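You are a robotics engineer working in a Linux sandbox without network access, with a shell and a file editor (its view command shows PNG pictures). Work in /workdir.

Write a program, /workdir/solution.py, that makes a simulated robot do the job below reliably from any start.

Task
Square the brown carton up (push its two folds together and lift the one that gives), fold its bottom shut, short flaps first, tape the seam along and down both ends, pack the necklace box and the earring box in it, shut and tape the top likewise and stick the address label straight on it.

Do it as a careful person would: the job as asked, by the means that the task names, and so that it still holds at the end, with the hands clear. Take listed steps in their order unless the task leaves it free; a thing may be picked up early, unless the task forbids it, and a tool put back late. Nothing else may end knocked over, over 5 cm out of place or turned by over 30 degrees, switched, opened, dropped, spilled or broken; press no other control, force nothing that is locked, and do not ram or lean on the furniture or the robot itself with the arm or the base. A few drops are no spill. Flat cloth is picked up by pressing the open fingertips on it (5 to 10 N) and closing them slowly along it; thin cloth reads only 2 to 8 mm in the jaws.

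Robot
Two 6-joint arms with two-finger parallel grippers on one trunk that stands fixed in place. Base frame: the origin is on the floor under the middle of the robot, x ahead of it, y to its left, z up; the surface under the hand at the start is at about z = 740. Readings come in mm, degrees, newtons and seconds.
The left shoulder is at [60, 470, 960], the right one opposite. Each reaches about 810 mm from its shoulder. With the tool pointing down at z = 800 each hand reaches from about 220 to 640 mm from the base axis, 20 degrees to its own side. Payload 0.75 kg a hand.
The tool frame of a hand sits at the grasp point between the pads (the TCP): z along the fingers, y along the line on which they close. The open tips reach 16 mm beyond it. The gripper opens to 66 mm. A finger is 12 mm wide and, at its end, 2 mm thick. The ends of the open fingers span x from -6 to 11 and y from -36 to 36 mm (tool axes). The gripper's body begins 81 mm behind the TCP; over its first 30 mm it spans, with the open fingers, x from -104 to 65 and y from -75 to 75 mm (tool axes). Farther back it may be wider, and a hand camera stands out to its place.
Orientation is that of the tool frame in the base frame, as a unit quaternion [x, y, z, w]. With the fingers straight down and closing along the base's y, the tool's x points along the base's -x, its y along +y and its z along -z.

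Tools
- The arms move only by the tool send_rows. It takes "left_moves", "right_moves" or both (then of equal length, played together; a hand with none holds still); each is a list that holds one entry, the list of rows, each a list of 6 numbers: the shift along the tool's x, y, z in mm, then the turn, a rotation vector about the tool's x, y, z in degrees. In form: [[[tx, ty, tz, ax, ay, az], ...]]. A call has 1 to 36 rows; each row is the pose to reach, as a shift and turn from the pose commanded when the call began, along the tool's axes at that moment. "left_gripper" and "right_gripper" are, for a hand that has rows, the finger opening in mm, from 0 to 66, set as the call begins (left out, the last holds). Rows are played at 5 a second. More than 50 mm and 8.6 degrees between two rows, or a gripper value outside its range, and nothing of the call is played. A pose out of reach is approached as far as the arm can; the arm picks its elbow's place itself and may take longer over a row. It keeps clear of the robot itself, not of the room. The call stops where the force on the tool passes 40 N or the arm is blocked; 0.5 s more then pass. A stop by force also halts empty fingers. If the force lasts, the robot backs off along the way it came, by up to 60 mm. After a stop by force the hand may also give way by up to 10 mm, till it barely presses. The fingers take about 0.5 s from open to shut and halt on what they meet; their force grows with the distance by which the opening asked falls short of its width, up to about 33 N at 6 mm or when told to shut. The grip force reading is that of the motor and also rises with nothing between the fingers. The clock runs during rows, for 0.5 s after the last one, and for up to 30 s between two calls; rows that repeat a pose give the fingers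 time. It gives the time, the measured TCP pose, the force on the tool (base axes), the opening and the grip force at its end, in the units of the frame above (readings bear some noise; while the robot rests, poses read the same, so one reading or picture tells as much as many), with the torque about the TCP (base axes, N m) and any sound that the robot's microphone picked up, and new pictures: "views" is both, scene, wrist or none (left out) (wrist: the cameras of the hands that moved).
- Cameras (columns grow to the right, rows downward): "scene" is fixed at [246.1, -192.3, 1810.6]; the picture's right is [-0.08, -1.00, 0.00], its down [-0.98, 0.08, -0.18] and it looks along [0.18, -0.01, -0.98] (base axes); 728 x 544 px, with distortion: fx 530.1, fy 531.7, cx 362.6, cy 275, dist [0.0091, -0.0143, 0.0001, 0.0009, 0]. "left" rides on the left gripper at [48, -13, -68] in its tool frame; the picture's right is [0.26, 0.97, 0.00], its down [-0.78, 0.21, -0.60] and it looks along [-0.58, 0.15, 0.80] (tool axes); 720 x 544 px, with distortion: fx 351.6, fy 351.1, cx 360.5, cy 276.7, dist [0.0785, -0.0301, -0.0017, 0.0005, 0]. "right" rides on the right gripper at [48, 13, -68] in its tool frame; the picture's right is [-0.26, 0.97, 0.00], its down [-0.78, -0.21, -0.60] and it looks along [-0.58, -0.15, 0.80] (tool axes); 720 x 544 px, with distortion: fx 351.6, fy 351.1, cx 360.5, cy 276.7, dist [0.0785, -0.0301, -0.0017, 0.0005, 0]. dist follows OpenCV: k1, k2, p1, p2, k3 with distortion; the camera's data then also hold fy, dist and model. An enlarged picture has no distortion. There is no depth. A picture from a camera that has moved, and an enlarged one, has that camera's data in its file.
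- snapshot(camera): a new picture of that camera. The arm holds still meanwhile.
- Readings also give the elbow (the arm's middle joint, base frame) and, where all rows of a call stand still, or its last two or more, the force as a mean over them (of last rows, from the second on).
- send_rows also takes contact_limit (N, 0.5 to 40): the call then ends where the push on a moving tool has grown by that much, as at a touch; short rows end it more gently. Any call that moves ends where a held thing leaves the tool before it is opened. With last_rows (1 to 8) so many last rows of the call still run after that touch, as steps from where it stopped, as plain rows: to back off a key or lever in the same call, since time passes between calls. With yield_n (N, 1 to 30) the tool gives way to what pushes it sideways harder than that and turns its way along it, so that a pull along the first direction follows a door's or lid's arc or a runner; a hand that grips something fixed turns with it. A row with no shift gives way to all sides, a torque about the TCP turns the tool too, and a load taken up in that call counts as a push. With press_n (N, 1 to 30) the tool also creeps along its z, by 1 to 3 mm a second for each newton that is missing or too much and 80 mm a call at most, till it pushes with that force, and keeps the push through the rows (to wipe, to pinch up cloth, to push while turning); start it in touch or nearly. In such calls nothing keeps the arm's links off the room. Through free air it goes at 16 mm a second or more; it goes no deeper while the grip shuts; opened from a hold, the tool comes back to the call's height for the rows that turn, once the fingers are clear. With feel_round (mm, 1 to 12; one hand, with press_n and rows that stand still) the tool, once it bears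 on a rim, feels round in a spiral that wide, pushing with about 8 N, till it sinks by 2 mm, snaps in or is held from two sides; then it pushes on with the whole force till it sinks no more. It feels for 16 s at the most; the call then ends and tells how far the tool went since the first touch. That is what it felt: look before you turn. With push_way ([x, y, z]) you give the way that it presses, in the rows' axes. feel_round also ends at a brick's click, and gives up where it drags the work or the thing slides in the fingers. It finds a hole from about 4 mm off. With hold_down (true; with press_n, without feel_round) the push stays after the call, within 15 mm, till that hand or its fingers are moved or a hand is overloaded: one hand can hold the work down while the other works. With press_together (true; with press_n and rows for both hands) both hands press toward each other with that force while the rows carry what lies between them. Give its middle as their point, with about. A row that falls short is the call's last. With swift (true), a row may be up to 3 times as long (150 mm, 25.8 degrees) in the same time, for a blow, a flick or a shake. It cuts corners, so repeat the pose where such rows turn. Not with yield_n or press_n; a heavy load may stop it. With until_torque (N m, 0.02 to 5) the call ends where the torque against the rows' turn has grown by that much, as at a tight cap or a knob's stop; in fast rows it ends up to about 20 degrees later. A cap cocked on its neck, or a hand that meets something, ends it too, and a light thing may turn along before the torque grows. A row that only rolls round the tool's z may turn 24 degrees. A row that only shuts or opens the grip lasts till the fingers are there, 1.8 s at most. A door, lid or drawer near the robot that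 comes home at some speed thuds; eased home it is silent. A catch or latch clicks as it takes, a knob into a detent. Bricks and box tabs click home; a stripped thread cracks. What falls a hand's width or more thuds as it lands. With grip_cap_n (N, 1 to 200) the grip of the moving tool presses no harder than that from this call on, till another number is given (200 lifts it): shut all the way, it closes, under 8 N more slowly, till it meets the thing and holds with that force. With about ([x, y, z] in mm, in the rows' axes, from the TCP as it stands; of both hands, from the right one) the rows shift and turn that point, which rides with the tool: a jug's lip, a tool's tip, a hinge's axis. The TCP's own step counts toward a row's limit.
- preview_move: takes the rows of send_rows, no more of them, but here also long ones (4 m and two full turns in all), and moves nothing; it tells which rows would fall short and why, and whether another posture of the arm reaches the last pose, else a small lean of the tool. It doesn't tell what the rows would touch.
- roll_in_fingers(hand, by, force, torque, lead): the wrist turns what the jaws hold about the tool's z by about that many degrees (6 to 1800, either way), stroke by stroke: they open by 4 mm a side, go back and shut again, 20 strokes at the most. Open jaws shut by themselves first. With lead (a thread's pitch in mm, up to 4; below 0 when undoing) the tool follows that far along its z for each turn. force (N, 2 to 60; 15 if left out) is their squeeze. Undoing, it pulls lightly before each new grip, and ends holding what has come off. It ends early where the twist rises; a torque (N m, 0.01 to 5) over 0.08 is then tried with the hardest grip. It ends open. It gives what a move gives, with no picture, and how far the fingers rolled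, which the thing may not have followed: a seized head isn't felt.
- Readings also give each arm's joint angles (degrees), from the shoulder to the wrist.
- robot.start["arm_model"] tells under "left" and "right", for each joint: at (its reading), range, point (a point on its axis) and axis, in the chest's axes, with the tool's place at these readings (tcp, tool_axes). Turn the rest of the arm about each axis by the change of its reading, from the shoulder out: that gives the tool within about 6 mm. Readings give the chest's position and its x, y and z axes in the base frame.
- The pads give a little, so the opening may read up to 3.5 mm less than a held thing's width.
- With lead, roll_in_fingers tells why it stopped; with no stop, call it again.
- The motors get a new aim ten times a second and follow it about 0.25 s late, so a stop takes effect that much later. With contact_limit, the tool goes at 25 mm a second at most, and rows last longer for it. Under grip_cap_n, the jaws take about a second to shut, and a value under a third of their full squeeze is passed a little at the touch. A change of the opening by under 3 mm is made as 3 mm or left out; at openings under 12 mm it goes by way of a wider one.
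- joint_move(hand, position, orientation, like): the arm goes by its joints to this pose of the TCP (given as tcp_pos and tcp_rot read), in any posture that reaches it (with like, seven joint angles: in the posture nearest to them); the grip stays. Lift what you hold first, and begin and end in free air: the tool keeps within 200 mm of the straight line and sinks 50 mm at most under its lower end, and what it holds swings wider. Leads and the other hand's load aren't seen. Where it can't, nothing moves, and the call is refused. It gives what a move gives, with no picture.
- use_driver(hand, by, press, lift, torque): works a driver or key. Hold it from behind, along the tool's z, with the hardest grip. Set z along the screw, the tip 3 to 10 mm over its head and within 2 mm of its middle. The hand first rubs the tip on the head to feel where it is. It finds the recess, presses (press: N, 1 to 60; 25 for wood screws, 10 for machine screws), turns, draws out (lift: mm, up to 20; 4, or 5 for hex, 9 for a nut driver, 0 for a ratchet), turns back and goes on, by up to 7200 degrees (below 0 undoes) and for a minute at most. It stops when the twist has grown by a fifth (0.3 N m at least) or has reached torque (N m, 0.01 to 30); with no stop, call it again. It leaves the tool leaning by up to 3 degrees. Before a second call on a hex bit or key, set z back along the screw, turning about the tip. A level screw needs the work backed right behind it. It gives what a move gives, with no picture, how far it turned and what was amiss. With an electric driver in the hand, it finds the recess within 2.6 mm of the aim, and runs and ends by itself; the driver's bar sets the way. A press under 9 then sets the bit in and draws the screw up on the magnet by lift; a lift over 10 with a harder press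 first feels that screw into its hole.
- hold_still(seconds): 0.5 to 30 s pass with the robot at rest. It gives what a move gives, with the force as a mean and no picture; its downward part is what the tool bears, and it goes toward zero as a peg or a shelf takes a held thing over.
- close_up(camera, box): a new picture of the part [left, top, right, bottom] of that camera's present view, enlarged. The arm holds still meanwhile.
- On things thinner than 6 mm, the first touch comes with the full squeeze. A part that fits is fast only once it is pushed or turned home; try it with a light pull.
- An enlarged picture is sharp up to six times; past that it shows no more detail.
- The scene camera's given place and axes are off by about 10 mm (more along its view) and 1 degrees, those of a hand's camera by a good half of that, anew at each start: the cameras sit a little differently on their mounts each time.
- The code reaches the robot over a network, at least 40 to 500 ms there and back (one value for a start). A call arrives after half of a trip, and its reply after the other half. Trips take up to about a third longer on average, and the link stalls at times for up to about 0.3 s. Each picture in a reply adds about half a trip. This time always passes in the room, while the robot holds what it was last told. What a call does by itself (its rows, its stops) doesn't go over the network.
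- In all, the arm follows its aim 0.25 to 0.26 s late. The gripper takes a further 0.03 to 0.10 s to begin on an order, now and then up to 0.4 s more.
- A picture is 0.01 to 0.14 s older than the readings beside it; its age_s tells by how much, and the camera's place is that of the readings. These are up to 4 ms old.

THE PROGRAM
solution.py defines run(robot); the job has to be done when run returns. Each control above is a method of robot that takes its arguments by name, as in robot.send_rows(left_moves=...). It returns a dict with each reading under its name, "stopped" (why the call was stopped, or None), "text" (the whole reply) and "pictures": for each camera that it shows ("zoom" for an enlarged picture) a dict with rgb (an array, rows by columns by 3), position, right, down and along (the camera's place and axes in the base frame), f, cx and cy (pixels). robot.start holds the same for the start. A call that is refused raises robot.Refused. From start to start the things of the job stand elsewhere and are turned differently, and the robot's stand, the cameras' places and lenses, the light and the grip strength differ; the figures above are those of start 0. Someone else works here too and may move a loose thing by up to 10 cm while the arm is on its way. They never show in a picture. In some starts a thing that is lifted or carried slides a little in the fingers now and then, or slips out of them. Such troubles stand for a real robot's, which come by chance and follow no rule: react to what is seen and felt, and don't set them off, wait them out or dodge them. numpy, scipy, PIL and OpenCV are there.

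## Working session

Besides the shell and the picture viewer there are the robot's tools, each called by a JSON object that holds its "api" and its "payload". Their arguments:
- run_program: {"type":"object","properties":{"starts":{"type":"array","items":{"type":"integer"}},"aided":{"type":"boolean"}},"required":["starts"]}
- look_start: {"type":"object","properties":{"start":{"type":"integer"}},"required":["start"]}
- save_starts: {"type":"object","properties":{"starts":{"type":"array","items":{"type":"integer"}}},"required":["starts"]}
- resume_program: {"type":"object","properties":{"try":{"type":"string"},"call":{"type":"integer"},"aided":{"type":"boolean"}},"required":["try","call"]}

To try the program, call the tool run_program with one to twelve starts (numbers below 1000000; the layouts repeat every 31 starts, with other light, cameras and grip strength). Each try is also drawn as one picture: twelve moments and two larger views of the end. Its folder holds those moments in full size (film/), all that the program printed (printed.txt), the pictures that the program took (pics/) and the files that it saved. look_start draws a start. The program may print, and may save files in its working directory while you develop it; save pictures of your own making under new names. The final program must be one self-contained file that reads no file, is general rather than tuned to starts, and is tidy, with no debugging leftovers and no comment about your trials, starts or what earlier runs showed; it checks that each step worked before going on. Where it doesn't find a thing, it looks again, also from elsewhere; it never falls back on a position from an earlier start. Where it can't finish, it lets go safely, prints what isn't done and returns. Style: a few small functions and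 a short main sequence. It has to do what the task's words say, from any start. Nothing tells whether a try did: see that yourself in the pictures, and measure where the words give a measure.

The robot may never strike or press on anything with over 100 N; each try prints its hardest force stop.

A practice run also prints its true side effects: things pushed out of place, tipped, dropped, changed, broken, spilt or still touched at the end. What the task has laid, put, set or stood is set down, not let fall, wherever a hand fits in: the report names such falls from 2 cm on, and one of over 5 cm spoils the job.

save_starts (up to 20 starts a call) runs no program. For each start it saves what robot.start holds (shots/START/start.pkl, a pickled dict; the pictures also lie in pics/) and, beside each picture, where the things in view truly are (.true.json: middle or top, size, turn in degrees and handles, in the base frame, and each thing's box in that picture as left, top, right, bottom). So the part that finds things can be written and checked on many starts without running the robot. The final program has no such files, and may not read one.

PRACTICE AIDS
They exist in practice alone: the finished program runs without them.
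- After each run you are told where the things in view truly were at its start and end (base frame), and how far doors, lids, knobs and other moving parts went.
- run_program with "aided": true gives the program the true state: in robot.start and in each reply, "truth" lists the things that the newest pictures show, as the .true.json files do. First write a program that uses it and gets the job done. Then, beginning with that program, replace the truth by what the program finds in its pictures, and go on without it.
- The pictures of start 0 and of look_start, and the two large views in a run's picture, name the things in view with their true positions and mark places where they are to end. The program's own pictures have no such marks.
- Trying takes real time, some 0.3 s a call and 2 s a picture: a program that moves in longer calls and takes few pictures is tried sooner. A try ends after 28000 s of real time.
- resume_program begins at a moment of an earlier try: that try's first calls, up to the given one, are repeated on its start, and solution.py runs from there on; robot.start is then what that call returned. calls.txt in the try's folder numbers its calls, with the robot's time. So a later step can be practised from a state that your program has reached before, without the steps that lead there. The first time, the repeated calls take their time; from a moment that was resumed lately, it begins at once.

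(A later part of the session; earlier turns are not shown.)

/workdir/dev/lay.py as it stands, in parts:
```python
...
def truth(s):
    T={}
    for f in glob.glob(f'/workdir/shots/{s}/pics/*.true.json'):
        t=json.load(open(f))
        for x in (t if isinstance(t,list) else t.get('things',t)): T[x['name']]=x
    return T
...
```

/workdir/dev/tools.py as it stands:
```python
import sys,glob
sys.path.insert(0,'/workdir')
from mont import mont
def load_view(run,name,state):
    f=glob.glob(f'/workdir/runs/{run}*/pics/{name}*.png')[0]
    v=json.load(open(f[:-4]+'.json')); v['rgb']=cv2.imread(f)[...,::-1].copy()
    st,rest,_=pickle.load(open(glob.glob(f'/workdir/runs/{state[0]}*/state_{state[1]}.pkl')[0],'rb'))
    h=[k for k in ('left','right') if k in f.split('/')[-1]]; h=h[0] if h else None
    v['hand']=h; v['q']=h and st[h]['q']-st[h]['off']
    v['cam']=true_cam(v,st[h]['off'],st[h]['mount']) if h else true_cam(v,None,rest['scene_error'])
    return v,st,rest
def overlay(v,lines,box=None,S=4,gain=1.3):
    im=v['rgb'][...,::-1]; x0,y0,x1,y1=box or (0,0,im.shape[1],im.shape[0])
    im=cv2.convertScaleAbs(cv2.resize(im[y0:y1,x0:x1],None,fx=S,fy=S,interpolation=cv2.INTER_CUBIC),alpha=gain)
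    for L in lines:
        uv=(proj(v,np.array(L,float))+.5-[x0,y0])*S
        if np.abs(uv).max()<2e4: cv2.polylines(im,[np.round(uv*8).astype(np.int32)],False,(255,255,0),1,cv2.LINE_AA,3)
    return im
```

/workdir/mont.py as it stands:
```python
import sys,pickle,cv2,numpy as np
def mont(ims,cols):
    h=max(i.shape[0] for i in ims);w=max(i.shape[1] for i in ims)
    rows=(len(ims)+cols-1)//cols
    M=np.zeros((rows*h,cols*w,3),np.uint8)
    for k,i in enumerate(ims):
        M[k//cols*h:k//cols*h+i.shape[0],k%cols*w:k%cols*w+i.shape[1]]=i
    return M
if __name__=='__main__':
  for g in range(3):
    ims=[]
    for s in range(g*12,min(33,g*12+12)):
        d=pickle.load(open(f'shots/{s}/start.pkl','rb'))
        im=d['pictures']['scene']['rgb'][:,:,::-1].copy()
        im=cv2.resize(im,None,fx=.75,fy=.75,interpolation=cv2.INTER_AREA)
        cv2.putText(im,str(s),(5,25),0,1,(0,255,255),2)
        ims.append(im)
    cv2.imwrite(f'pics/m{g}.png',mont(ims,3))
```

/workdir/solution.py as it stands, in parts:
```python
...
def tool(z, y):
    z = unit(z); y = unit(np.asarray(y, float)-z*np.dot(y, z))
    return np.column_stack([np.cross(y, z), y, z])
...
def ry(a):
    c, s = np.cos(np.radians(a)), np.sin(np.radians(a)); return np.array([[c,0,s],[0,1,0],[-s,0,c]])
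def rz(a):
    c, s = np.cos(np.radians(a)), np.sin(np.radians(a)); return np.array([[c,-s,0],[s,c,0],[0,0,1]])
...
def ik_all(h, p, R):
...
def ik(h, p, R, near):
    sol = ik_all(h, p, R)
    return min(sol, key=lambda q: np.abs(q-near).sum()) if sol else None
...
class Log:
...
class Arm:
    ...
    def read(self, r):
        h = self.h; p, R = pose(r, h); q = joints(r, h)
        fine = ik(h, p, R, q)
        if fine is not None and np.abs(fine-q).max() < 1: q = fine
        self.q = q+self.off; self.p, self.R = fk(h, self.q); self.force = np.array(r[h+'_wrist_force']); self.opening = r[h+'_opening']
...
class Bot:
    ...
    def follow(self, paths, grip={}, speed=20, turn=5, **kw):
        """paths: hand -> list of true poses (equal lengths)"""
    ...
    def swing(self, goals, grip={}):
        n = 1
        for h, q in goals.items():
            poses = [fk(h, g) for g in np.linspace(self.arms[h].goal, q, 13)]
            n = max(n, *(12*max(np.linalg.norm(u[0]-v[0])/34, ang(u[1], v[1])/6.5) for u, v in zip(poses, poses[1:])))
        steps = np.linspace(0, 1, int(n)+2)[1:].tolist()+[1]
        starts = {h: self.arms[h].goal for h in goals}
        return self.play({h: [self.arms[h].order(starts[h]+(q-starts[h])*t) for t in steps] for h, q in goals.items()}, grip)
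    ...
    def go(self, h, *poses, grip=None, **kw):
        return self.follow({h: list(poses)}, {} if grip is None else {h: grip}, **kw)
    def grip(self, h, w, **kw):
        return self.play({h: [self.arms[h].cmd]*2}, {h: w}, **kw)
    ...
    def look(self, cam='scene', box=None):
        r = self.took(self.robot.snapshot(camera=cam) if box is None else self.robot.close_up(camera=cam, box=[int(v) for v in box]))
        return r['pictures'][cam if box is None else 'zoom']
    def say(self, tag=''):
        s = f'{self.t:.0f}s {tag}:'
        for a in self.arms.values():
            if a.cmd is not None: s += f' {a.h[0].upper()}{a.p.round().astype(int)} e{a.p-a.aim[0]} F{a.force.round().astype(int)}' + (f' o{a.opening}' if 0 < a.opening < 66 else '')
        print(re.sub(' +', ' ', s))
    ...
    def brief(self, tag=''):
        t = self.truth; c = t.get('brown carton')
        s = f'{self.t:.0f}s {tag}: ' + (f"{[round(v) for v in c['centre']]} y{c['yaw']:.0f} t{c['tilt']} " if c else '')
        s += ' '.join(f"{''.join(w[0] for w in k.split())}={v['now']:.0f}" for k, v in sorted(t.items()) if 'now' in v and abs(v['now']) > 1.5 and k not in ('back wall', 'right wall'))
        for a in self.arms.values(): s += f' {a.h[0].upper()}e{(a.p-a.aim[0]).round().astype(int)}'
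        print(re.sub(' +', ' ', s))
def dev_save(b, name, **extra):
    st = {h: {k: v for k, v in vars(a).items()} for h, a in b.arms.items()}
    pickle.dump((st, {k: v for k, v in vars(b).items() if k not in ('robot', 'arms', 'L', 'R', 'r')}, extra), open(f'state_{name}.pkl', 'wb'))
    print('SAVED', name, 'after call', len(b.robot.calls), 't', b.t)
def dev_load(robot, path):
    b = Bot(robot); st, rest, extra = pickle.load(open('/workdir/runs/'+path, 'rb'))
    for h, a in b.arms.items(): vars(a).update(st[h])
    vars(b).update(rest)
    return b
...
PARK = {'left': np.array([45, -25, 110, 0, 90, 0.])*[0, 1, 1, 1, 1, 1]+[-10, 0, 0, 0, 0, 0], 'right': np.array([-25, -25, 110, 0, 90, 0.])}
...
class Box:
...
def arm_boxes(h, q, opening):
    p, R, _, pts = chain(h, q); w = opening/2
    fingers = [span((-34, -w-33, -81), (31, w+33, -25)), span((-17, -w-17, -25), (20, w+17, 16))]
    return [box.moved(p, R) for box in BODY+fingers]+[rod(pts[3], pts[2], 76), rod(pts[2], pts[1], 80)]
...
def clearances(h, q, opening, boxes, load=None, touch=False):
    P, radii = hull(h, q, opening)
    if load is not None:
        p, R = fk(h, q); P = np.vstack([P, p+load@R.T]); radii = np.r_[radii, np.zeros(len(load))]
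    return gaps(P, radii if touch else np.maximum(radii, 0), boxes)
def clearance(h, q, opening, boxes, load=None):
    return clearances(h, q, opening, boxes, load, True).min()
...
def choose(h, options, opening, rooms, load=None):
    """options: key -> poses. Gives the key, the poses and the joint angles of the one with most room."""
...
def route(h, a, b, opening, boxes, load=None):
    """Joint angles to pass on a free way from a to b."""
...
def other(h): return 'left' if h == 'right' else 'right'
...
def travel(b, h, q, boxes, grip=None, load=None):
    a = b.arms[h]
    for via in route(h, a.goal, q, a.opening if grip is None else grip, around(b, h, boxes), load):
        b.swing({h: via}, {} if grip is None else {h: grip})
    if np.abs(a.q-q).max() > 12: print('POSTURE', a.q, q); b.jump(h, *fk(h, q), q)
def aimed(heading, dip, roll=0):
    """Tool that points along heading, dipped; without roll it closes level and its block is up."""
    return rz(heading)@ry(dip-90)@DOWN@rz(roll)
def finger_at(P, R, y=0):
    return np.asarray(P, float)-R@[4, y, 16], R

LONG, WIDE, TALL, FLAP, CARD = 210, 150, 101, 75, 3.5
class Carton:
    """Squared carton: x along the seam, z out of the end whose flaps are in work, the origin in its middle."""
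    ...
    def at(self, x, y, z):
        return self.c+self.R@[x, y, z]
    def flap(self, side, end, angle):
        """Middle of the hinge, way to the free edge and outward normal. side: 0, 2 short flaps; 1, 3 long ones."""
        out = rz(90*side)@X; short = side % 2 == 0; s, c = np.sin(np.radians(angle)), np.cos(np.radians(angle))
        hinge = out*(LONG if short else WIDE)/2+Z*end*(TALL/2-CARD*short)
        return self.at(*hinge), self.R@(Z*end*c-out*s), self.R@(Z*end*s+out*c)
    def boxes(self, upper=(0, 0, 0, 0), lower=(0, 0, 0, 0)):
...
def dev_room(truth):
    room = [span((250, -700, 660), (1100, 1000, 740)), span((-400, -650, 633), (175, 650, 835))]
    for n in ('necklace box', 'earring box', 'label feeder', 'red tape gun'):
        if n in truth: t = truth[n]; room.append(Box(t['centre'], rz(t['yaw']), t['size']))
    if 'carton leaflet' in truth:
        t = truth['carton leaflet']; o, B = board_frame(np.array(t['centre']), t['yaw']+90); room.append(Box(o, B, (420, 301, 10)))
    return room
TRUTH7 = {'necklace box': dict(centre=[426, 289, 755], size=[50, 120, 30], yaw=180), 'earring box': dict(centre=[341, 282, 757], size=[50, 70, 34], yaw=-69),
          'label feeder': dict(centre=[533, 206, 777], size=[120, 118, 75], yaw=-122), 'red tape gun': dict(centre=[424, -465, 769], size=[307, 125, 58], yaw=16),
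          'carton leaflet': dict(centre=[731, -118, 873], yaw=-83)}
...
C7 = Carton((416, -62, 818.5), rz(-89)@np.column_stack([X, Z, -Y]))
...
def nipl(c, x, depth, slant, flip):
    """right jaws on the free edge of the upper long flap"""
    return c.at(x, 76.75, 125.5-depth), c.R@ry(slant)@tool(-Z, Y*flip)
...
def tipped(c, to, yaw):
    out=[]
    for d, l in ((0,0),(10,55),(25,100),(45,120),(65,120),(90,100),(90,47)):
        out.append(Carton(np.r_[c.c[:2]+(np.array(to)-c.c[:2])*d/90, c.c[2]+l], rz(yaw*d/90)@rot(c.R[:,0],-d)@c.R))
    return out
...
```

```bash
cd /workdir; cat > dev/e18.py <<'E'
c0=Carton((418,-62,818.5),C7.R)
def plan(c):
    steps=tipped(c,(410,-120),0)
    opts={(x,t,f):[nipl(c,x,-22,t,f)]+[nipl(s,x,12,t,f) for s in steps] for x in (0,20) for t in (0,10,20) for f in (1,-1)}
    rooms=[dev_room(TRUTH7)+c.boxes()]*2+[dev_room(TRUTH7)]*6
    return steps,choose('right',opts,30,rooms)
push=[finger_at(c0.at(0,76,125.5+d)-8*Z,aimed(1,75)) for d in (25,-48)]
def run(robot):
    robot=Log(robot); b=dev_load(robot,'034_start7/state_over.pkl')
    def rep(t): b.look(); b.brief(t)
    b.swing({'left':PARK['left']})
    key,poses,qs=choose('right',{0:push},0,dev_room(TRUTH7)); travel(b,'right',qs[0],dev_room(TRUTH7)+c0.boxes(),0)
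    b.go('right',poses[1],speed=8); b.go('right',(poses[1][0]+[-15,0,40],poses[1][1])); rep('pushed')
    t=b.truth['brown carton']; c=Carton(np.r_[t['centre'][:2],818.5],rz(t['yaw'])@np.column_stack([X,Z,-Y]))
    steps,(key,poses,qs)=plan(c)
    travel(b,'right',qs[0],dev_room(TRUTH7)+c.boxes(),30)
    b.go('right',poses[1],speed=10); b.grip('right',0); rep('grip'); b.say()
    b.go('right',*poses[2:5],speed=12); rep(45)
    b.go('right',*poses[5:7],speed=12); rep(90)
    b.go('right',poses[7],speed=6); rep('down')
    b.grip('right',30); rep('loose')
    b.go('right',nipl(steps[-1],key[0],-40,*key[1:3]),speed=10); rep('free')
    print(steps[-1].c,{k:v['centre'] for k,v in b.truth.items() if 'wall' in k})
    dev_save(b,'stand')
E
./mk k1 e18; cat > /tmp/t1.py <<'E'
exec(open('/workdir/solution.py').read())
st,rest,_=pickle.load(open('runs/034_start7/state_over.pkl','rb'))
key,poses,qs=choose('right',{0:push},0,dev_room(TRUTH7))
print(route('right',st['right']['goal'],qs[0],0,dev_room(TRUTH7)+c0.boxes()))
a=ik('right',poses[1][0]+[-15,0,40],poses[1][1],qs[-1])
c=Carton((466,-62,818.5),C7.R)
steps,(key,poses,qs)=plan(c)
t=time.time(); print(route('right',a,qs[0],30,dev_room(TRUTH7)+c.boxes()),time.time()-t)
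E
python3 /tmp/t1.py
```

```text
   choose right 0 score 29 [ 69.  20.  94. -16.  61.  75.] [ 61.  26.  85. -15.  62.  66.]
[array([ 69. ,  16.6,  87.8, -14.7,  70.5,  72.3]), array([ 69. ,  20.4,  94.1, -16. ,  60.7,  75.2])]
   choose right [20 10 -1] score 0 [  80.   36.  119. -109.   81.   66.] [ 35.  35.  54.   8.  85. -57.]
[array([ 83.2,  23.1,  81.3, -71.4,  59.8,  34.8]), array([  82.4,   34.1,  119.6, -110.5,   81.3,   65. ]), array([  79.8,   36.2,  118.6, -109.4,   81.1,   66.4])] 1.1927886009216309
```

{"api": "resume_program", "payload": {"try": "034_start7", "call": 87, "aided": true}}

```text
start 7: the program ran to its end; ended at 260 s after 22 calls; force stops 0; side effects: none; picture: runs/047_start7/film.png
truly, at the start (base frame, mm): brown carton middle [415.0, -60.0, 742.0], turned -89.0 degrees; necklace box middle [366.0, 119.0, 755.0], turned -120.0 degrees; brown carton inside top [371.0, -61.0, 818.0], turned -89.0 degrees; earring box middle [341.0, 282.0, 757.0], turned -69.0 degrees; address label middle [501.0, 226.0, 815.0], turned -122.0 degrees; label feeder middle [533.0, 206.0, 777.0], turned -122.0 degrees; brown carton left bottom flap middle [330.0, -32.0, 748.0], turned to 0.0 degrees (shut 90.0, open 0.0); brown carton front bottom flap middle [327.0, -62.0, 742.0], turned to 0.0 degrees (shut 90.0, open 0.0); brown carton left wall middle [415.0, -30.0, 748.0], turned to 2.0 degrees (shut 90.0, open 0.0); brown carton back bottom flap middle [330.0, -212.0, 751.0], turned to 0.0 degrees (shut 90.0, open 0.0); brown carton back wall middle [419.0, -210.0, 751.0], turned to 178.0 degrees (shut 90.0, open 0.0); brown carton left top flap middle [500.0, -28.0, 748.0], turned to 0.0 degrees (shut 90.0, open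 0.0); brown carton front top flap middle [504.0, -58.0, 742.0], turned to 0.0 degrees (shut 90.0, open 0.0); brown carton back top flap middle [508.0, -208.0, 751.0], turned to 0.0 degrees (shut 90.0, open 0.0); duster middle [336.0, 502.0, 760.0], its own corners [[322.0, 521.0, 741.0], [285.0, 430.0, 746.0], [390.0, 440.0, 741.0], [392.0, 612.0, 741.0]], 18% lying open
truly, at the end (base frame, mm): brown carton middle [335.0, -116.0, 866.0], turned -89.0 degrees; necklace box middle [426.0, 289.0, 755.0], turned 180.0 degrees; brown carton inside top [412.0, -115.0, 911.0], turned -89.0 degrees; earring box middle [341.0, 282.0, 757.0], turned -69.0 degrees; address label middle [501.0, 226.0, 815.0], turned -122.0 degrees; brown carton back bottom flap middle [489.0, -117.0, 955.0], turned to -0.3 degrees (shut 90.0, open 0.0); brown carton right bottom flap middle [413.0, -223.0, 951.0], turned to -0.0 degrees (shut 90.0, open 0.0); brown carton back wall middle [489.0, -117.0, 866.0], turned to 91.2 degrees (shut 90.0, open 0.0); brown carton left bottom flap middle [411.0, -10.0, 951.0], turned to 0.0 degrees (shut 90.0, open 0.0); brown carton front bottom flap middle [335.0, -116.0, 955.0], turned to 0.1 degrees (shut 90.0, open 0.0); brown carton right wall middle [413.0, -223.0, 866.0], turned to 88.8 degrees (shut 90.0, open 0.0); brown carton left wall middle [411.0, -10.0, 866.0], turned to 88.8 degrees (shut 90.0, open 0.0); brown carton back top flap middle [489.0, -117.0, 778.0], turned to 0.0 degrees (shut 90.0, open 0.0); brown carton right top flap middle [413.0, -223.0, 782.0], turned to -0.0 degrees (shut 90.0, open 0.0); brown carton left top flap middle [411.0, -11.0, 782.0], turned to 1.3 degrees (shut 90.0, open 0.0); brown carton front top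 flap middle [336.0, -116.0, 778.0], turned to 0.5 degrees (shut 90.0, open 0.0)
truly, parts that move: brown carton left bottom flap turns from 90 (shut) to 0 (open) degrees: 0 at the start, 0 to 0 on the way, 0 at the end; brown carton front bottom flap turns from 90 (shut) to 0 (open) degrees: 0 at the start, 0 to 0.1 on the way, 0.1 at the end; brown carton left wall turns from 90 (shut) to 0 (open) degrees: 2 at the start, 2 to 92 on the way, 88.8 at the end; brown carton back bottom flap turns from 90 (shut) to 0 (open) degrees: 0 at the start, -1.7 to 1.6 on the way, -0.3 at the end; brown carton back wall turns from 90 (shut) to 0 (open) degrees: 178 at the start, 88 to 178 on the way, 91.2 at the end; brown carton left top flap turns from 90 (shut) to 0 (open) degrees: 0 at the start, 0 to 1.3 on the way, 1.3 at the end; brown carton front top flap turns from 90 (shut) to 0 (open) degrees: 0 at the start, 0 to 0.5 on the way, 0.5 at the end; brown carton back top flap turns from 90 (shut) to 0 (open) degrees: 0 at the start, 0 to 0 on the way, 0 at the end
   choose right 0 score 29 [ 69.  20.  94. -16.  61.  75.] [ 61.  26.  85. -15.  62.  66.]
231s pushed: [475, -58, 742] y-90 t0 lw=90 Le[ 3 -2 1] Re[-2 1 -3]
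   choose right [20 10 -1] score 0 [  79.   37.  116. -109.   81.   65.] [ 35.  34.  55.   8.  85. -56.]
245s grip: [475, -58, 742] y-90 t0 bbf=2 lw=90 Le[ 3 -2 3] Re[ 1 -2 -2]
245s : L[ 303 510 1087] e[ 2.8 -2. 3. ] F[3 2 0] R[363 -80 894] e[ 1. -2.3 -1.5] F[-5 -8 6] o2.5
250s 45: [381, -85, 883] y-89 t46 lw=89 Le[ 3 -2 3] Re[-2 1 -5]
252s 90: [337, -115, 914] y-90 t88 bbf=-2 lw=89 Le[ 3 -2 4] Re[ 0 1 -3]
255s down: [335, -116, 867] y-89 t89 lw=89 Le[ 3 -2 4] Re[-1 0 -1]
257s loose: [335, -116, 866] y-89 t90 lw=89 Le[ 2 -2 4] Re[-2 -1 -1]
259s free: [335, -116, 866] y-89 t90 lw=89 Le[ 2 -2 4] Re[ 0 1 -2]
[ 410.  -120.   865.5] {'back wall': [489.0, -117.0, 866.0], 'right wall': [413.0, -223.0, 866.0], 'left wall': [411.0, -10.0, 866.0]}
SAVED stand after call 22 t 259.4
```

```bash
cd /workdir
cat > dev/k2.py <<'E'
def standing(b, high=125.5, up=1):
    t=b.truth['brown carton']; R=rz(t['yaw'])
    return Carton(np.r_[np.array(t['centre'][:2])+R[:2,1]*76.75, 740+high], R)
def fence(c, h, way):
    """the other hand's half of the room"""
    return Box(c.at(0,0,0)-way*300+Z*200, tool(way, Z), (1200,1200,600))
def fold_plan(c, h, side, angles, room, others, r=55):
    out=c.R@rz(90*side)@X; inward=np.degrees(np.arctan2(-out[1],-out[0]))
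    def spot(th, gap=0):
        hinge,way,normal=c.flap(side,1,th); return hinge+r*way+(CARD+gap)*normal
    def state(th):
        a=list(others); a[side]=th; return a
    opts={}
    for head in (-40,-20,0,20,40):
        for d0,d1 in ((45,60),(55,70),(60,80)) if angles[-1]>100 else ((35,45),(45,55),(55,65)):
            for roll in (0,90,180,-90):
                R=lambda th:aimed(inward+head,d0+(d1-d0)*max(0,th)/angles[-1],roll)
                opts[head,d0,roll]=[finger_at(spot(0,25),R(0))]+[finger_at(spot(th),R(th)) for th in angles]
    rooms=[room+c.boxes(state(th))+[fence(c,h,out)] for th in [0]+list(angles)]
    return choose(h,opts,0,rooms)
def fold(b, c, sides, angles, room, others, rep):
    plans={h:fold_plan(c,h,s,angles,room,others) for h,s in sides.items()}
    for h,(k,poses,qs) in plans.items(): travel(b,h,qs[0],room+c.boxes(others),0)
    n=len(angles)
    for i,j in ((1,4),(4,n-2),(n-2,n+1)):
        b.follow({h:p[1][i:j] for h,p in plans.items()},speed=8); rep(angles[j-2])
    b.follow({h:[(p[1][-1][0]+Z*(100 if angles[-1]>100 else 60)-20*p[1][-1][1][:,2],p[1][-1][1])] for h,p in plans.items()},speed=12); rep('off')
E
cat > dev/e19.py <<'E'
c0=Carton((412,-116.5,865.5),rz(-89))
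def gripfar(c,depth,lift=0,x=0,slant=-10): return c.at(x,76.75,125.5-depth+lift), c.R@ry(slant)@tool(-Z,Y)
turn=[Carton(c0.c+[0,-10*k,0],rz(-89+49*k)) for k in (0,.33,.66,1)]
opts={(s,f):[(p,R@rz(f)) for p,R in [gripfar(c0,-25,0,0,s),gripfar(c0,10,0,0,s)]+[gripfar(c,10,18,0,s) for c in turn]+[gripfar(turn[-1],10,0,0,s),gripfar(turn[-1],-30,0,0,s)]] for s in (-20,-10,0,10) for f in (0,180)}
SH=[0,15,30,45,60,75,90,105,120,135]; LO_=[0,15,30,45,60,75,90]
def run(robot):
    robot=Log(robot); b=dev_load(robot,'047_start7/state_stand.pkl')
    room=dev_room(TRUTH7)
    def rep(t): b.look(); b.brief(t)
    key,poses,qs=choose('right',opts,30,room); travel(b,'right',qs[0],room+c0.boxes(),30)
    b.go('right',poses[1],speed=10); b.grip('right',0); b.go('right',*poses[2:-1],speed=10); b.grip('right',30); b.go('right',poses[-1]); rep('turned')
    c=standing(b); print(c.c); dev_save(b,'stand40')
    fold(b,c,{'left':2,'right':0},SH,room,[0,0,0,0],rep)
    c=standing(b); print(c.c); dev_save(b,'short')
    fold(b,c,{'left':1,'right':3},LO_,room,[90,0,90,0],rep)
    c=standing(b); print(c.c); dev_save(b,'long')
E
./mk k1 k2 e19; cat > /tmp/t1.py <<'E'
exec(open('/workdir/solution.py').read())
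room=dev_room(TRUTH7)
key,poses,qs=choose('right',opts,30,room)
c=turn[-1]; at={'left':PARK['left'],'right':qs[-1]}
for sides,an,oth in (({'left':2,'right':0},SH,[0]*4),({'left':1,'right':3},LO_,[90,0,90,0])):
  for h,s in sides.items():
    t=time.time(); k,p,q=fold_plan(c,h,s,an,room,oth)
    print(len(route(h,at[h],q[0],0,room+c.boxes(oth)+arm_boxes(other(h),at[other(h)],0))),time.time()-t)
    at[h]=q[0]
E
python3 /tmp/t1.py
```

```text
Traceback (most recent call last):
  File "/tmp/t1.py", line 3, in <module>
    key,poses,qs=choose('right',opts,30,room)
                 ~~~~~~^^^^^^^^^^^^^^^^^^^^^^
  File "<string>", line 427, in choose
RuntimeError: the right hand has no way
```

```bash
cd /workdir; sed -i 's/c.at(x,76.75,125.5-depth+lift)/c.at(x,-76.75,125.5-depth+lift)/' dev/e19.py; ./mk k1 k2 e19; python3 /tmp/t1.py
```

```text
   choose right [0 0] score 26 [ 52.  18.  75.   0.  88. 141.] [43. 11. 83.  0. 86. 83.]
   choose left [  0  55 -90] score -2 [ 70.  21.  83. -23.  47. 131.] [ 64.  49.  48.  -9.  65. 116.]
2 1.145930290222168Traceback (most recent call last):
  File "/tmp/t1.py", line 7, in <module>
    t=time.time(); k,p,q=fold_plan(c,h,s,an,room,oth)
                         ~~~~~~~~~^^^^^^^^^^^^^^^^^^^
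  File "<string>", line 556, in fold_plan
  File "<string>", line 427, in choose
RuntimeError: the right hand has no way
```

```bash
cd /workdir; cat >> dev/tools.py <<'E'
def why(h, poses, opening, rooms, load=None):
    if not isinstance(rooms[0], list): rooms=[rooms]*len(poses)
    sols=ik_all(h,*poses[0])
    if not sols: print('no ik at first'); return
    q=min(sols,key=lambda q:abs(q[3])); s=''
    for p,room in zip(poses,rooms):
        n=ik(h,*p,q)
        if n is None: print('  out of reach',p[0]); continue
        q=n; g=clearances(h,q,opening,room,load,True); print('  ',p[0].round(),q.round(),'gap',g.min().round(),'box',g.argmin(),'of',len(g))
E
cat > /tmp/t1.py <<'E'
exec(open('/workdir/solution.py').read()); exec(open('/workdir/dev/tools.py').read().split('def why')[1].join(['def why','']))
room=dev_room(TRUTH7); c=turn[-1]
old=choose
def choose(h,opts,o,rooms,load=None):
    for k in KEYS: print(k); why(h,opts[k][::2],o,rooms[::2])
KEYS=[(-40,55,-90),(-40,55,90),(-40,60,180)]
fold_plan(c,'right',0,SH,room,[0]*4)
KEYS=[(0,55,-90)]
fold_plan(c,'left',2,SH,room,[0]*4)
E
python3 /tmp/t1.py
```

```text
(-40, 55, -90)
   [ 512. -222.  981.] [ 16.  28.  71.  36.  79. 179.] gap -54.0 box 19 of 20
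   [ 482. -196.  980.] [  21.   24.   78.   34.   74. -178.] gap -62.0 box 19 of 20
   [ 462. -179.  968.] [  25.   23.   82.   31.   70. -174.] gap -67.0 box 19 of 20
   [ 450. -168.  944.] [  28.   23.   85.   28.   66. -172.] gap -69.0 box 19 of 20
   [ 448. -166.  916.] [  29.   25.   86.   25.   63. -171.] gap -70.0 box 19 of 20
   [ 458. -173.  891.] [  29.   28.   85.   22.   62. -170.] gap -68.0 box 19 of 20
(-40, 55, 90)
   [ 520. -221.  981.] [16. 30. 69. 35. 80. -0.] gap -53.0 box 19 of 20
   [ 490. -195.  980.] [20. 26. 75. 34. 75.  3.] gap -61.0 box 19 of 20
   [ 470. -178.  968.] [24. 24. 79. 31. 71.  6.] gap -65.0 box 19 of 20
   [ 458. -167.  944.] [27. 24. 82. 28. 67.  8.] gap -68.0 box 19 of 20
   [ 456. -165.  916.] [29. 26. 84. 25. 64.  9.] gap -69.0 box 19 of 20
   [ 466. -172.  891.] [29. 29. 83. 21. 63. 10.] gap -67.0 box 19 of 20
(-40, 60, 180)
   [ 516. -224.  979.] [17. 29. 68. 30. 80. 93.] gap -55.0 box 19 of 20
   [ 486. -198.  979.] [22. 25. 74. 28. 76. 96.] gap -63.0 box 19 of 20
   [ 466. -180.  967.] [ 27.  24.  78.  23.  73. 101.] gap -68.0 box 19 of 20
   [ 454. -169.  944.] [ 30.  25.  80.  19.  70. 105.] gap -71.0 box 19 of 20
   [ 452. -167.  916.] [ 32.  27.  81.  14.  67. 107.] gap -72.0 box 19 of 20
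   [ 462. -174.  891.] [ 33.  30.  80.  10.  67. 109.] gap -71.0 box 19 of 20
(0, 55, -90)
   [305. -32. 981.] [ 70.  21.  83. -23.  47. 131.] gap 41.0 box 14 of 20
   [336. -57. 980.] [ 67.  29.  69. -19.  52. 125.] gap 17.0 box 14 of 20
   [356. -74. 968.] [ 65.  37.  57. -15.  59. 120.] gap 17.0 box 14 of 20
   [369. -85. 944.] [ 64.  44.  48. -12.  64. 117.] gap 15.0 box 17 of 20
   [371. -87. 916.] [ 64.  49.  44. -10.  66. 116.] gap 9.0 box 11 of 20
   [362. -79. 891.] [ 64.  49.  48.  -9.  65. 116.] gap 2.0 box 11 of 20
```

```bash
cd /workdir; sed -i 's/return Box(c.at(0,0,0)-way\*300+Z\*200, tool(way, Z), (1200,1200,600))/return Box(c.at(0,0,0)-way*100+Z*200, tool(way, Z), (260,400,200))/' dev/k2.py; ./mk k1 k2 e19; cat > /tmp/t1.py <<'E'
exec(open('/workdir/solution.py').read())
room=dev_room(TRUTH7)
key,poses,qs=choose('right',opts,30,room)
c=turn[-1]; at={'left':PARK['left'],'right':qs[-1]}
for sides,an,oth in (({'left':2,'right':0},SH,[0]*4),({'left':1,'right':3},LO_,[90,0,90,0])):
  Q={}
  for h,s in sides.items():
    t=time.time(); k,p,q=fold_plan(c,h,s,an,room,oth); Q[h]=q
    print(len(route(h,at[h],q[0],0,room+c.boxes(oth)+arm_boxes(other(h),at[other(h)],0))),time.time()-t)
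    at[h]=q[0]
  print([round(clearance('left',l,0,arm_boxes('right',r,0))) for l,r in zip(Q['left'],Q['right'])])
E
python3 /tmp/t1.py
```

```text
   choose right [0 0] score 26 [ 52.  18.  75.   0.  88. 141.] [43. 11. 83.  0. 86. 83.]
   choose left [  0  55 -90] score -2 [ 70.  21.  83. -23.  47. 131.] [ 64.  49.  48.  -9.  65. 116.]
2 0.9336228370666504
   choose right [-20  60  90] score -4 [ 18.  40.  50.  29.  96. -10.] [33. 34. 73. 10. 73. -0.]
2 0.543950080871582
[240, 190, 153, 118, 86, 59, 39, 27, 21, 23, 31]
   choose left [ 40  35 180] score 11 [ 39.  41.  59.  54.  52. 105.] [ 49.  48.  50.  37.  50. 123.]
2 0.4726543426513672
   choose right [20 35 90] score 12 [ 23. -11. 136.  76.  38. -14.] [ 32.   8. 118.  61.  30.   4.]
2 1.443816900253296
[206, 156, 128, 100, 77, 59, 46, 40]
```

{"api": "resume_program", "payload": {"try": "047_start7", "call": 109, "aided": true}}

```text
start 7: the program ran to its end; ended at 332 s after 37 calls; force stops 1, the hardest at 40 N; side effects: carton back bottom is still touched; carton front bottom is still touched; picture: runs/048_start7/film.png
truly, at the start (base frame, mm): brown carton middle [415.0, -60.0, 742.0], turned -89.0 degrees; necklace box middle [366.0, 119.0, 755.0], turned -120.0 degrees; brown carton inside top [371.0, -61.0, 818.0], turned -89.0 degrees; earring box middle [341.0, 282.0, 757.0], turned -69.0 degrees; address label middle [501.0, 226.0, 815.0], turned -122.0 degrees; label feeder middle [533.0, 206.0, 777.0], turned -122.0 degrees; brown carton left bottom flap middle [330.0, -32.0, 748.0], turned to 0.0 degrees (shut 90.0, open 0.0); brown carton front bottom flap middle [327.0, -62.0, 742.0], turned to 0.0 degrees (shut 90.0, open 0.0); brown carton left wall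 middle [415.0, -30.0, 748.0], turned to 2.0 degrees (shut 90.0, open 0.0); brown carton back bottom flap middle [330.0, -212.0, 751.0], turned to 0.0 degrees (shut 90.0, open 0.0); brown carton back wall middle [419.0, -210.0, 751.0], turned to 178.0 degrees (shut 90.0, open 0.0); brown carton left top flap middle [500.0, -28.0, 748.0], turned to 0.0 degrees (shut 90.0, open 0.0); brown carton front top flap middle [504.0, -58.0, 742.0], turned to 0.0 degrees (shut 90.0, open 0.0); brown carton back top flap middle [508.0, -208.0, 751.0], turned to 0.0 degrees (shut 90.0, open 0.0); duster middle [336.0, 502.0, 760.0], its own corners [[322.0, 521.0, 741.0], [285.0, 430.0, 746.0], [390.0, 440.0, 741.0], [392.0, 612.0, 741.0]], 18% lying open
truly, at the end (base frame, mm): brown carton middle [409.0, -145.0, 874.0], turned -42.0 degrees; necklace box middle [426.0, 289.0, 755.0], turned 180.0 degrees; brown carton inside top [458.0, -96.0, 930.0], turned -42.0 degrees; earring box middle [341.0, 282.0, 757.0], turned -69.0 degrees; address label middle [501.0, 226.0, 815.0], turned -122.0 degrees; brown carton back bottom flap middle [505.0, -48.0, 985.0], turned to 2.1 degrees (shut 90.0, open 0.0); brown carton front bottom flap middle [405.0, -156.0, 962.0], turned to 3.6 degrees (shut 90.0, open 0.0); brown carton back wall middle [513.0, -34.0, 898.0], turned to 90.2 degrees (shut 90.0, open 0.0); brown carton left bottom flap middle [403.0, -50.0, 951.0], turned to 66.2 degrees (shut 90.0, open 0.0); brown carton right bottom flap middle [509.0, -146.0, 943.0], turned to 68.8 degrees (shut 90.0, open 0.0); brown carton left wall middle [382.0, -18.0, 891.0], turned to 89.8 degrees (shut 90.0, open 0.0); brown carton right wall middle [540.0, -161.0, 881.0], turned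 to 89.8 degrees (shut 90.0, open 0.0); brown carton back top flap middle [518.0, -22.0, 810.0], turned to 1.4 degrees (shut 90.0, open 0.0); brown carton front top flap middle [416.0, -132.0, 787.0], turned to -0.4 degrees (shut 90.0, open 0.0); carton leaflet middle [731.0, -118.0, 873.0], turned -83.0 degrees; label feeder middle [533.0, 206.0, 777.0], turned -122.0 degrees
truly, parts that move: brown carton left bottom flap turns from 90 (shut) to 0 (open) degrees: 0 at the start, 0 to 124.6 on the way, 66.2 at the end; brown carton front bottom flap turns from 90 (shut) to 0 (open) degrees: 0 at the start, -0.2 to 6.8 on the way, 3.6 at the end; brown carton left wall turns from 90 (shut) to 0 (open) degrees: 2 at the start, 2 to 92 on the way, 89.8 at the end; brown carton back bottom flap turns from 90 (shut) to 0 (open) degrees: 0 at the start, -2.4 to 6.9 on the way, 2.1 at the end; brown carton back wall turns from 90 (shut) to 0 (open) degrees: 178 at the start, 88 to 178 on the way, 90.2 at the end; brown carton left top flap turns from 90 (shut) to 0 (open) degrees: 0 at the start, 0 to 1.3 on the way, 1.3 at the end; brown carton front top flap turns from 90 (shut) to 0 (open) degrees: 0 at the start, -4.3 to 1.1 on the way, -0.4 at the end; brown carton back top flap turns from 90 (shut) to 0 (open) degrees: 0 at the start, 0 to 4.9 on the way, 1.4 at the end
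   choose right [0 0] score 26 [ 52.  18.  75.   0.  88. 141.] [43. 11. 83.  0. 86. 83.]
277s turned: [369, -190, 866] y-40 t90 lw=89 Le[ 2 -2 4] Re[ 0 -1 0]
[ 418.3 -131.2  865.5]
SAVED stand40 after call 8 t 277.4
   choose left [  0  45 -90] score -2 [ 71.  19.  91. -39.  36. 146.] [ 65.  43.  61. -16.  49. 123.]
   choose right [-20  60  90] score -5 [ 17.  41.  47.  29.  98. -10.] [32. 34. 72. 10. 73. -1.]
295s 30: [367, -190, 866] y-40 t90 lbf=28 lw=89 rbf=26 Le[-5 -2 2] Re[ 5 -6 2]
298s 90: [367, -190, 866] y-40 t90 lbf=85 lw=89 rbf=86 Le[-5 -4 4] Re[ 2 -2 3]
300s 135: [367, -189, 866] y-40 t90 btf=2 lbf=125 lw=89 rbf=130 Le[ 1 -3 7] Re[-5 4 0]
303s off: [367, -188, 866] y-41 t90 lbf=66 lw=89 rbf=69 Le[-2 -2 2] Re[-2 1 -1]
[ 417.4 -130.1  865.5]
SAVED short after call 20 t 303.4
   choose left [ 40  35 180] score 11 [ 39.  44.  54.  53.  55. 106.] [ 49.  51.  45.  36.  53. 124.]
   choose right [20 35 90] score 12 [ 23. -11. 136.  76.  38. -13.] [ 32.   8. 118.  61.  29.   5.]
320s 30: [383, -169, 866] y-46 t90 bbf=7 fbf=7 ftf=-3 lbf=66 lw=90 rbf=69 Le[38 28 -4] Re[-5 -2 -2]
322s 45: [390, -159, 866] y-49 t90 bbf=7 btf=2 fbf=7 ftf=-4 lbf=67 lw=90 rbf=69 Le[58 41 4] Re[-7 -2 -1]
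STOP 323.6 stopped in row 5 (left hand): the arm was blocked; the commanded pose  []
326s 90: [404, -151, 866] y-50 t90 bbf=6 btf=3 fbf=2 lbf=66 lw=90 rbf=69 Le[0 0 0] Re[0 0 0]
STOP 329.1 stopped in row 9 (left hand): the force on the tool passed its limit a []
331s off: [409, -145, 874] y-42 t81 bbf=2 fbf=4 lbf=66 lw=90 rbf=69 Le[ 1 1 -2] Re[0 0 0]
[460.4 -88.  865.5]
SAVED long after call 37 t 331.1
```

```bash
cd /workdir
cat > dev/e20.py <<'E'
c=Carton((417.4,-130.1,865.5),rz(-41))
def spot(side,th,r,gap=0):
    hinge,way,normal=c.flap(side,1,th); return hinge+r*way+(CARD+gap)*normal
def deep(side,head,roll,ds):
    out=c.R@rz(90*side)@X; inward=np.degrees(np.arctan2(-out[1],-out[0]))
    return [finger_at(spot(side,th,r),aimed(inward+head,d,roll)) for (th,r),d in zip(((40,62),(90,60),(115,60),(135,60),(150,58),(165,55)),ds)]
opts={(hd,roll,d):deep(0,hd,roll,(60,65,75,d-10,d,d)) for hd in (-40,-20,0) for roll in (0,90,180,-90) for d in (90,100,110)}
rooms=[dev_room(TRUTH7)+c.boxes([th,0,70,0]) for th in (69,90,115,135,150,165)]
def run(robot):
    robot=Log(robot); b=dev_load(robot,'048_start7/state_short.pkl')
    room=dev_room(TRUTH7)+c.boxes([69,0,66,0])
    def rep(t): b.look(); b.brief(t)
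    travel(b,'left',PARK['left'],room)
    key,p,qs=choose('right',opts,0,rooms); travel(b,'right',qs[0],room,0)
    b.go('right',*p[1:4],speed=10); rep(135); b.robot.hold_still(seconds=25); rep('held')
    b.go('right',*p[2::-1],speed=10); rep('off')
    b.go('right',*p[1:5],speed=10); rep(150); b.go('right',p[5],speed=8); rep(165); b.say()
    b.go('right',*p[4::-1],speed=10); rep('off'); b.robot.hold_still(seconds=25); rep('later')
E
./mk k1 k2 e20; cat > /tmp/t1.py <<'E'
exec(open('/workdir/solution.py').read()); exec(open('/workdir/dev/tools.py').read().split('def why')[1].join(['def why','']))
key,p,qs=choose('right',opts,0,rooms); why('right',p,0,rooms)
E
python3 /tmp/t1.py
```

```text
   choose right [ 0  0 90] score -4 [  25.   40.   51.   28.  101. -111.] [  34.   36.   73.    0.   72. -105.]
   [ 472. -178.  978.] [  25.   40.   51.   28.  101. -111.] gap 47.0 box 8 of 19
   [ 454. -162.  932.] [  29.   37.   63.   23.   89. -112.] gap 5.0 box 11 of 19
   [ 455. -163.  907.] [  32.   35.   69.   15.   81. -110.] gap -0.0 box 17 of 19
   [ 462. -169.  889.] [  33.   35.   71.   10.   77. -108.] gap -0.0 box 17 of 19
   [ 469. -175.  880.] [  36.   35.   74.    0.   72. -103.] gap -0.0 box 17 of 19
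   [ 480. -185.  876.] [  34.   36.   73.    0.   72. -105.] gap 0.0 box 17 of 19
```

```bash
cd /workdir; sed -i 's/((40,62),(90,60),(115,60),(135,60),(150,58),(165,55))/((40,62),(90,55),(115,48),(135,44),(150,40),(165,38))/; s/for roll in (0,90,180,-90) for d in (90,100,110)/for roll in range(0,360,30) for d in (100,110)/' dev/e20.py; ./mk k1 k2 e20; python3 /tmp/t1.py
```

```text
   choose right [-20 210 100] score -2 [ 23.  31.  67.  30.  86. 111.] [ 37.  35.  70. -10.  76. 131.]
   [ 472. -185.  974.] [ 23.  31.  67.  30.  86. 111.] gap 30.0 box 17 of 19
   [ 458. -173.  929.] [ 27.  30.  75.  26.  77. 112.] gap 13.0 box 17 of 19
   [ 465. -177.  910.] [ 30.  31.  74.  16.  74. 117.] gap 2.0 box 17 of 19
   [ 471. -181.  900.] [ 35.  33.  72.   0.  75. 126.] gap 5.0 box 17 of 19
   [ 478. -185.  896.] [ 38.  35.  70. -10.  76. 132.] gap 7.0 box 11 of 19
   [ 485. -192.  893.] [ 37.  35.  70. -10.  76. 131.] gap 7.0 box 11 of 19
```

{"api": "resume_program", "payload": {"try": "048_start7", "call": 129, "aided": true}}

```text
start 7: the program ran to its end; ended at 386 s after 17 calls; force stops 0; side effects: none; picture: runs/049_start7/film.png
truly, at the start (base frame, mm): brown carton middle [415.0, -60.0, 742.0], turned -89.0 degrees; necklace box middle [366.0, 119.0, 755.0], turned -120.0 degrees; brown carton inside top [371.0, -61.0, 818.0], turned -89.0 degrees; earring box middle [341.0, 282.0, 757.0], turned -69.0 degrees; address label middle [501.0, 226.0, 815.0], turned -122.0 degrees; label feeder middle [533.0, 206.0, 777.0], turned -122.0 degrees; brown carton left bottom flap middle [330.0, -32.0, 748.0], turned to 0.0 degrees (shut 90.0, open 0.0); brown carton front bottom flap middle [327.0, -62.0, 742.0], turned to 0.0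 degrees (shut 90.0, open 0.0); brown carton left wall middle [415.0, -30.0, 748.0], turned to 2.0 degrees (shut 90.0, open 0.0); brown carton back bottom flap middle [330.0, -212.0, 751.0], turned to 0.0 degrees (shut 90.0, open 0.0); brown carton back wall middle [419.0, -210.0, 751.0], turned to 178.0 degrees (shut 90.0, open 0.0); brown carton left top flap middle [500.0, -28.0, 748.0], turned to 0.0 degrees (shut 90.0, open 0.0); brown carton front top flap middle [504.0, -58.0, 742.0], turned to 0.0 degrees (shut 90.0, open 0.0); brown carton back top flap middle [508.0, -208.0, 751.0], turned to 0.0 degrees (shut 90.0, open 0.0); duster middle [336.0, 502.0, 760.0], its own corners [[322.0, 521.0, 741.0], [285.0, 430.0, 746.0], [390.0, 440.0, 741.0], [392.0, 612.0, 741.0]], 18% lying open
truly, at the end (base frame, mm): brown carton middle [395.0, -215.0, 866.0], turned -39.0 degrees; necklace box middle [426.0, 289.0, 755.0], turned 180.0 degrees; brown carton inside top [443.0, -155.0, 911.0], turned -39.0 degrees; earring box middle [341.0, 282.0, 757.0], turned -69.0 degrees; address label middle [501.0, 226.0, 815.0], turned -122.0 degrees; brown carton right bottom flap middle [501.0, -200.0, 924.0], turned to 73.1 degrees (shut 90.0, open 0.0); brown carton back bottom flap middle [495.0, -99.0, 955.0], turned to 0.6 degrees (shut 90.0, open 0.0); brown carton front bottom flap middle [395.0, -215.0, 955.0], turned to 0.1 degrees (shut 90.0, open 0.0); brown carton left bottom flap middle [388.0, -113.0, 929.0], turned to 66.0 degrees (shut 90.0, open 0.0); brown carton right wall middle [529.0, -224.0, 866.0], turned to 87.5 degrees (shut 90.0, open 0.0); brown carton back wall middle [496.0, -99.0, 866.0], turned to 92.5 degrees (shut 90.0, open 0.0);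 brown carton left wall middle [362.0, -90.0, 866.0], turned to 87.5 degrees (shut 90.0, open 0.0); brown carton back top flap middle [495.0, -100.0, 778.0], turned to 0.8 degrees (shut 90.0, open 0.0); brown carton front top flap middle [395.0, -215.0, 778.0], turned to 0.9 degrees (shut 90.0, open 0.0); brown carton left top flap middle [362.0, -91.0, 782.0], turned to 1.3 degrees (shut 90.0, open 0.0); carton leaflet middle [731.0, -118.0, 873.0], turned -83.0 degrees
truly, parts that move: brown carton left bottom flap turns from 90 (shut) to 0 (open) degrees: 0 at the start, 0 to 124.6 on the way, 66 at the end; brown carton front bottom flap turns from 90 (shut) to 0 (open) degrees: 0 at the start, -0.2 to 0.4 on the way, 0.1 at the end; brown carton left wall turns from 90 (shut) to 0 (open) degrees: 2 at the start, 2 to 89 on the way, 87.5 at the end; brown carton back bottom flap turns from 90 (shut) to 0 (open) degrees: 0 at the start, 0 to 0.6 on the way, 0.6 at the end; brown carton back wall turns from 90 (shut) to 0 (open) degrees: 178 at the start, 91 to 178 on the way, 92.5 at the end; brown carton left top flap turns from 90 (shut) to 0 (open) degrees: 0 at the start, 0 to 1.3 on the way, 1.3 at the end; brown carton front top flap turns from 90 (shut) to 0 (open) degrees: 0 at the start, 0 to 1.1 on the way, 0.9 at the end; brown carton back top flap turns from 90 (shut) to 0 (open) degrees: 0 at the start, 0 to 1.6 on the way, 0.8 at the end
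   choose right [-20 210 100] score -2 [ 23.  31.  67.  30.  86. 111.] [ 37.  35.  70. -10.  76. 131.]
320s 135: [372, -194, 867] y-40 t90 lbf=66 lw=88 rbf=124 Le[ 1 -1 -1] Re[-3 3 2]
320s held: [373, -194, 866] y-40 t90 lbf=66 lw=88 rbf=124 Le[ 1 -1 -1] Re[-3 3 2]
350s off: [372, -194, 866] y-40 t90 lbf=66 lw=88 rbf=73 Le[ 0 -2 -1] Re[-2 2 -1]
354s 150: [386, -209, 866] y-38 t90 lbf=66 lw=87 rbf=123 Le[ 0 -2 -1] Re[-2 3 1]
356s 165: [392, -214, 866] y-38 t90 lbf=66 lw=87 rbf=126 Le[ 0 -2 -1] Re[-2 3 1]
356s : L[ 300 510 1083] e[-0. -1.8 -0.8] F[2 0 0] R[ 483 -189 894] e[-2.5 3.1 1.1] F[-10 -6 3]
360s off: [395, -215, 866] y-39 t90 lbf=66 lw=88 rbf=73 Le[ 0 -2 -1] Re[0 1 0]
360s later: [395, -215, 866] y-39 t90 lbf=66 lw=88 rbf=73 Le[ 0 -2 -1] Re[0 1 0]
```

```bash
cd /workdir; cat > dev/e21.py <<'E'
c=Carton((417.4,-130.1,865.5),rz(-41))
def astride(side,x,z,y,lean_,flip):
    Q=c.R@rz(90*side); R=Q@tool(-Z,X*flip)@ry(-lean_)
    return finger_at(c.c+Q@[x,y,47+z],R)
opts={(y,l,f):[astride(0,x,z,y,l,f) for x,z in ((80,50),(80,-32))] for y in (-20,-10,0,10,20) for l in (0,10,20,-10,-20) for f in (1,-1)}
rooms=[dev_room(TRUTH7)+c.boxes([None,0,70,0])]*2
def run(robot):
    robot=Log(robot); b=dev_load(robot,'048_start7/state_short.pkl')
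    room=dev_room(TRUTH7)+c.boxes([69,0,66,0])
    def rep(t): b.look(); b.brief(t); b.say()
    travel(b,'left',PARK['left'],room)
    key,p,qs=choose('right',opts,66,rooms); travel(b,'right',qs[0],room,66)
    b.go('right',p[1],speed=10); rep('down')
    for w in (45,30,20):
        b.go('right',*[astride(0,111-w/2,-32,*key)]*3,grip=w); rep(w)
    b.go('right',*[astride(0,80,-32,*key)]*3,grip=66); b.go('right',p[0]); rep('off')
    b.go('right',p[1],speed=10);b.go('right',*[astride(0,104,-32,*key)]*4,grip=10); rep(10); b.robot.hold_still(seconds=10); b.grip('right',10)
    b.go('right',*[astride(0,80,-32,*key)]*3,grip=66); b.go('right',p[0]); rep('off')
E
./mk k1 k2 e21; sed -i 's/opts,0,rooms/opts,66,rooms/; s/p,0,rooms/p,66,rooms/' /tmp/t1.py; python3 /tmp/t1.py
```

```text
   choose right [20 10 -1] score 13 [ 34.  28.  66.   3.  76. -15.] [ 34.  32.  76.   3.  63. -16.]
   [ 492. -167.  979.] [ 34.  28.  66.   3.  76. -15.] gap 47.0 box 16 of 18
   [ 492. -167.  897.] [ 34.  32.  76.   3.  63. -16.] gap 14.0 box 10 of 18
```

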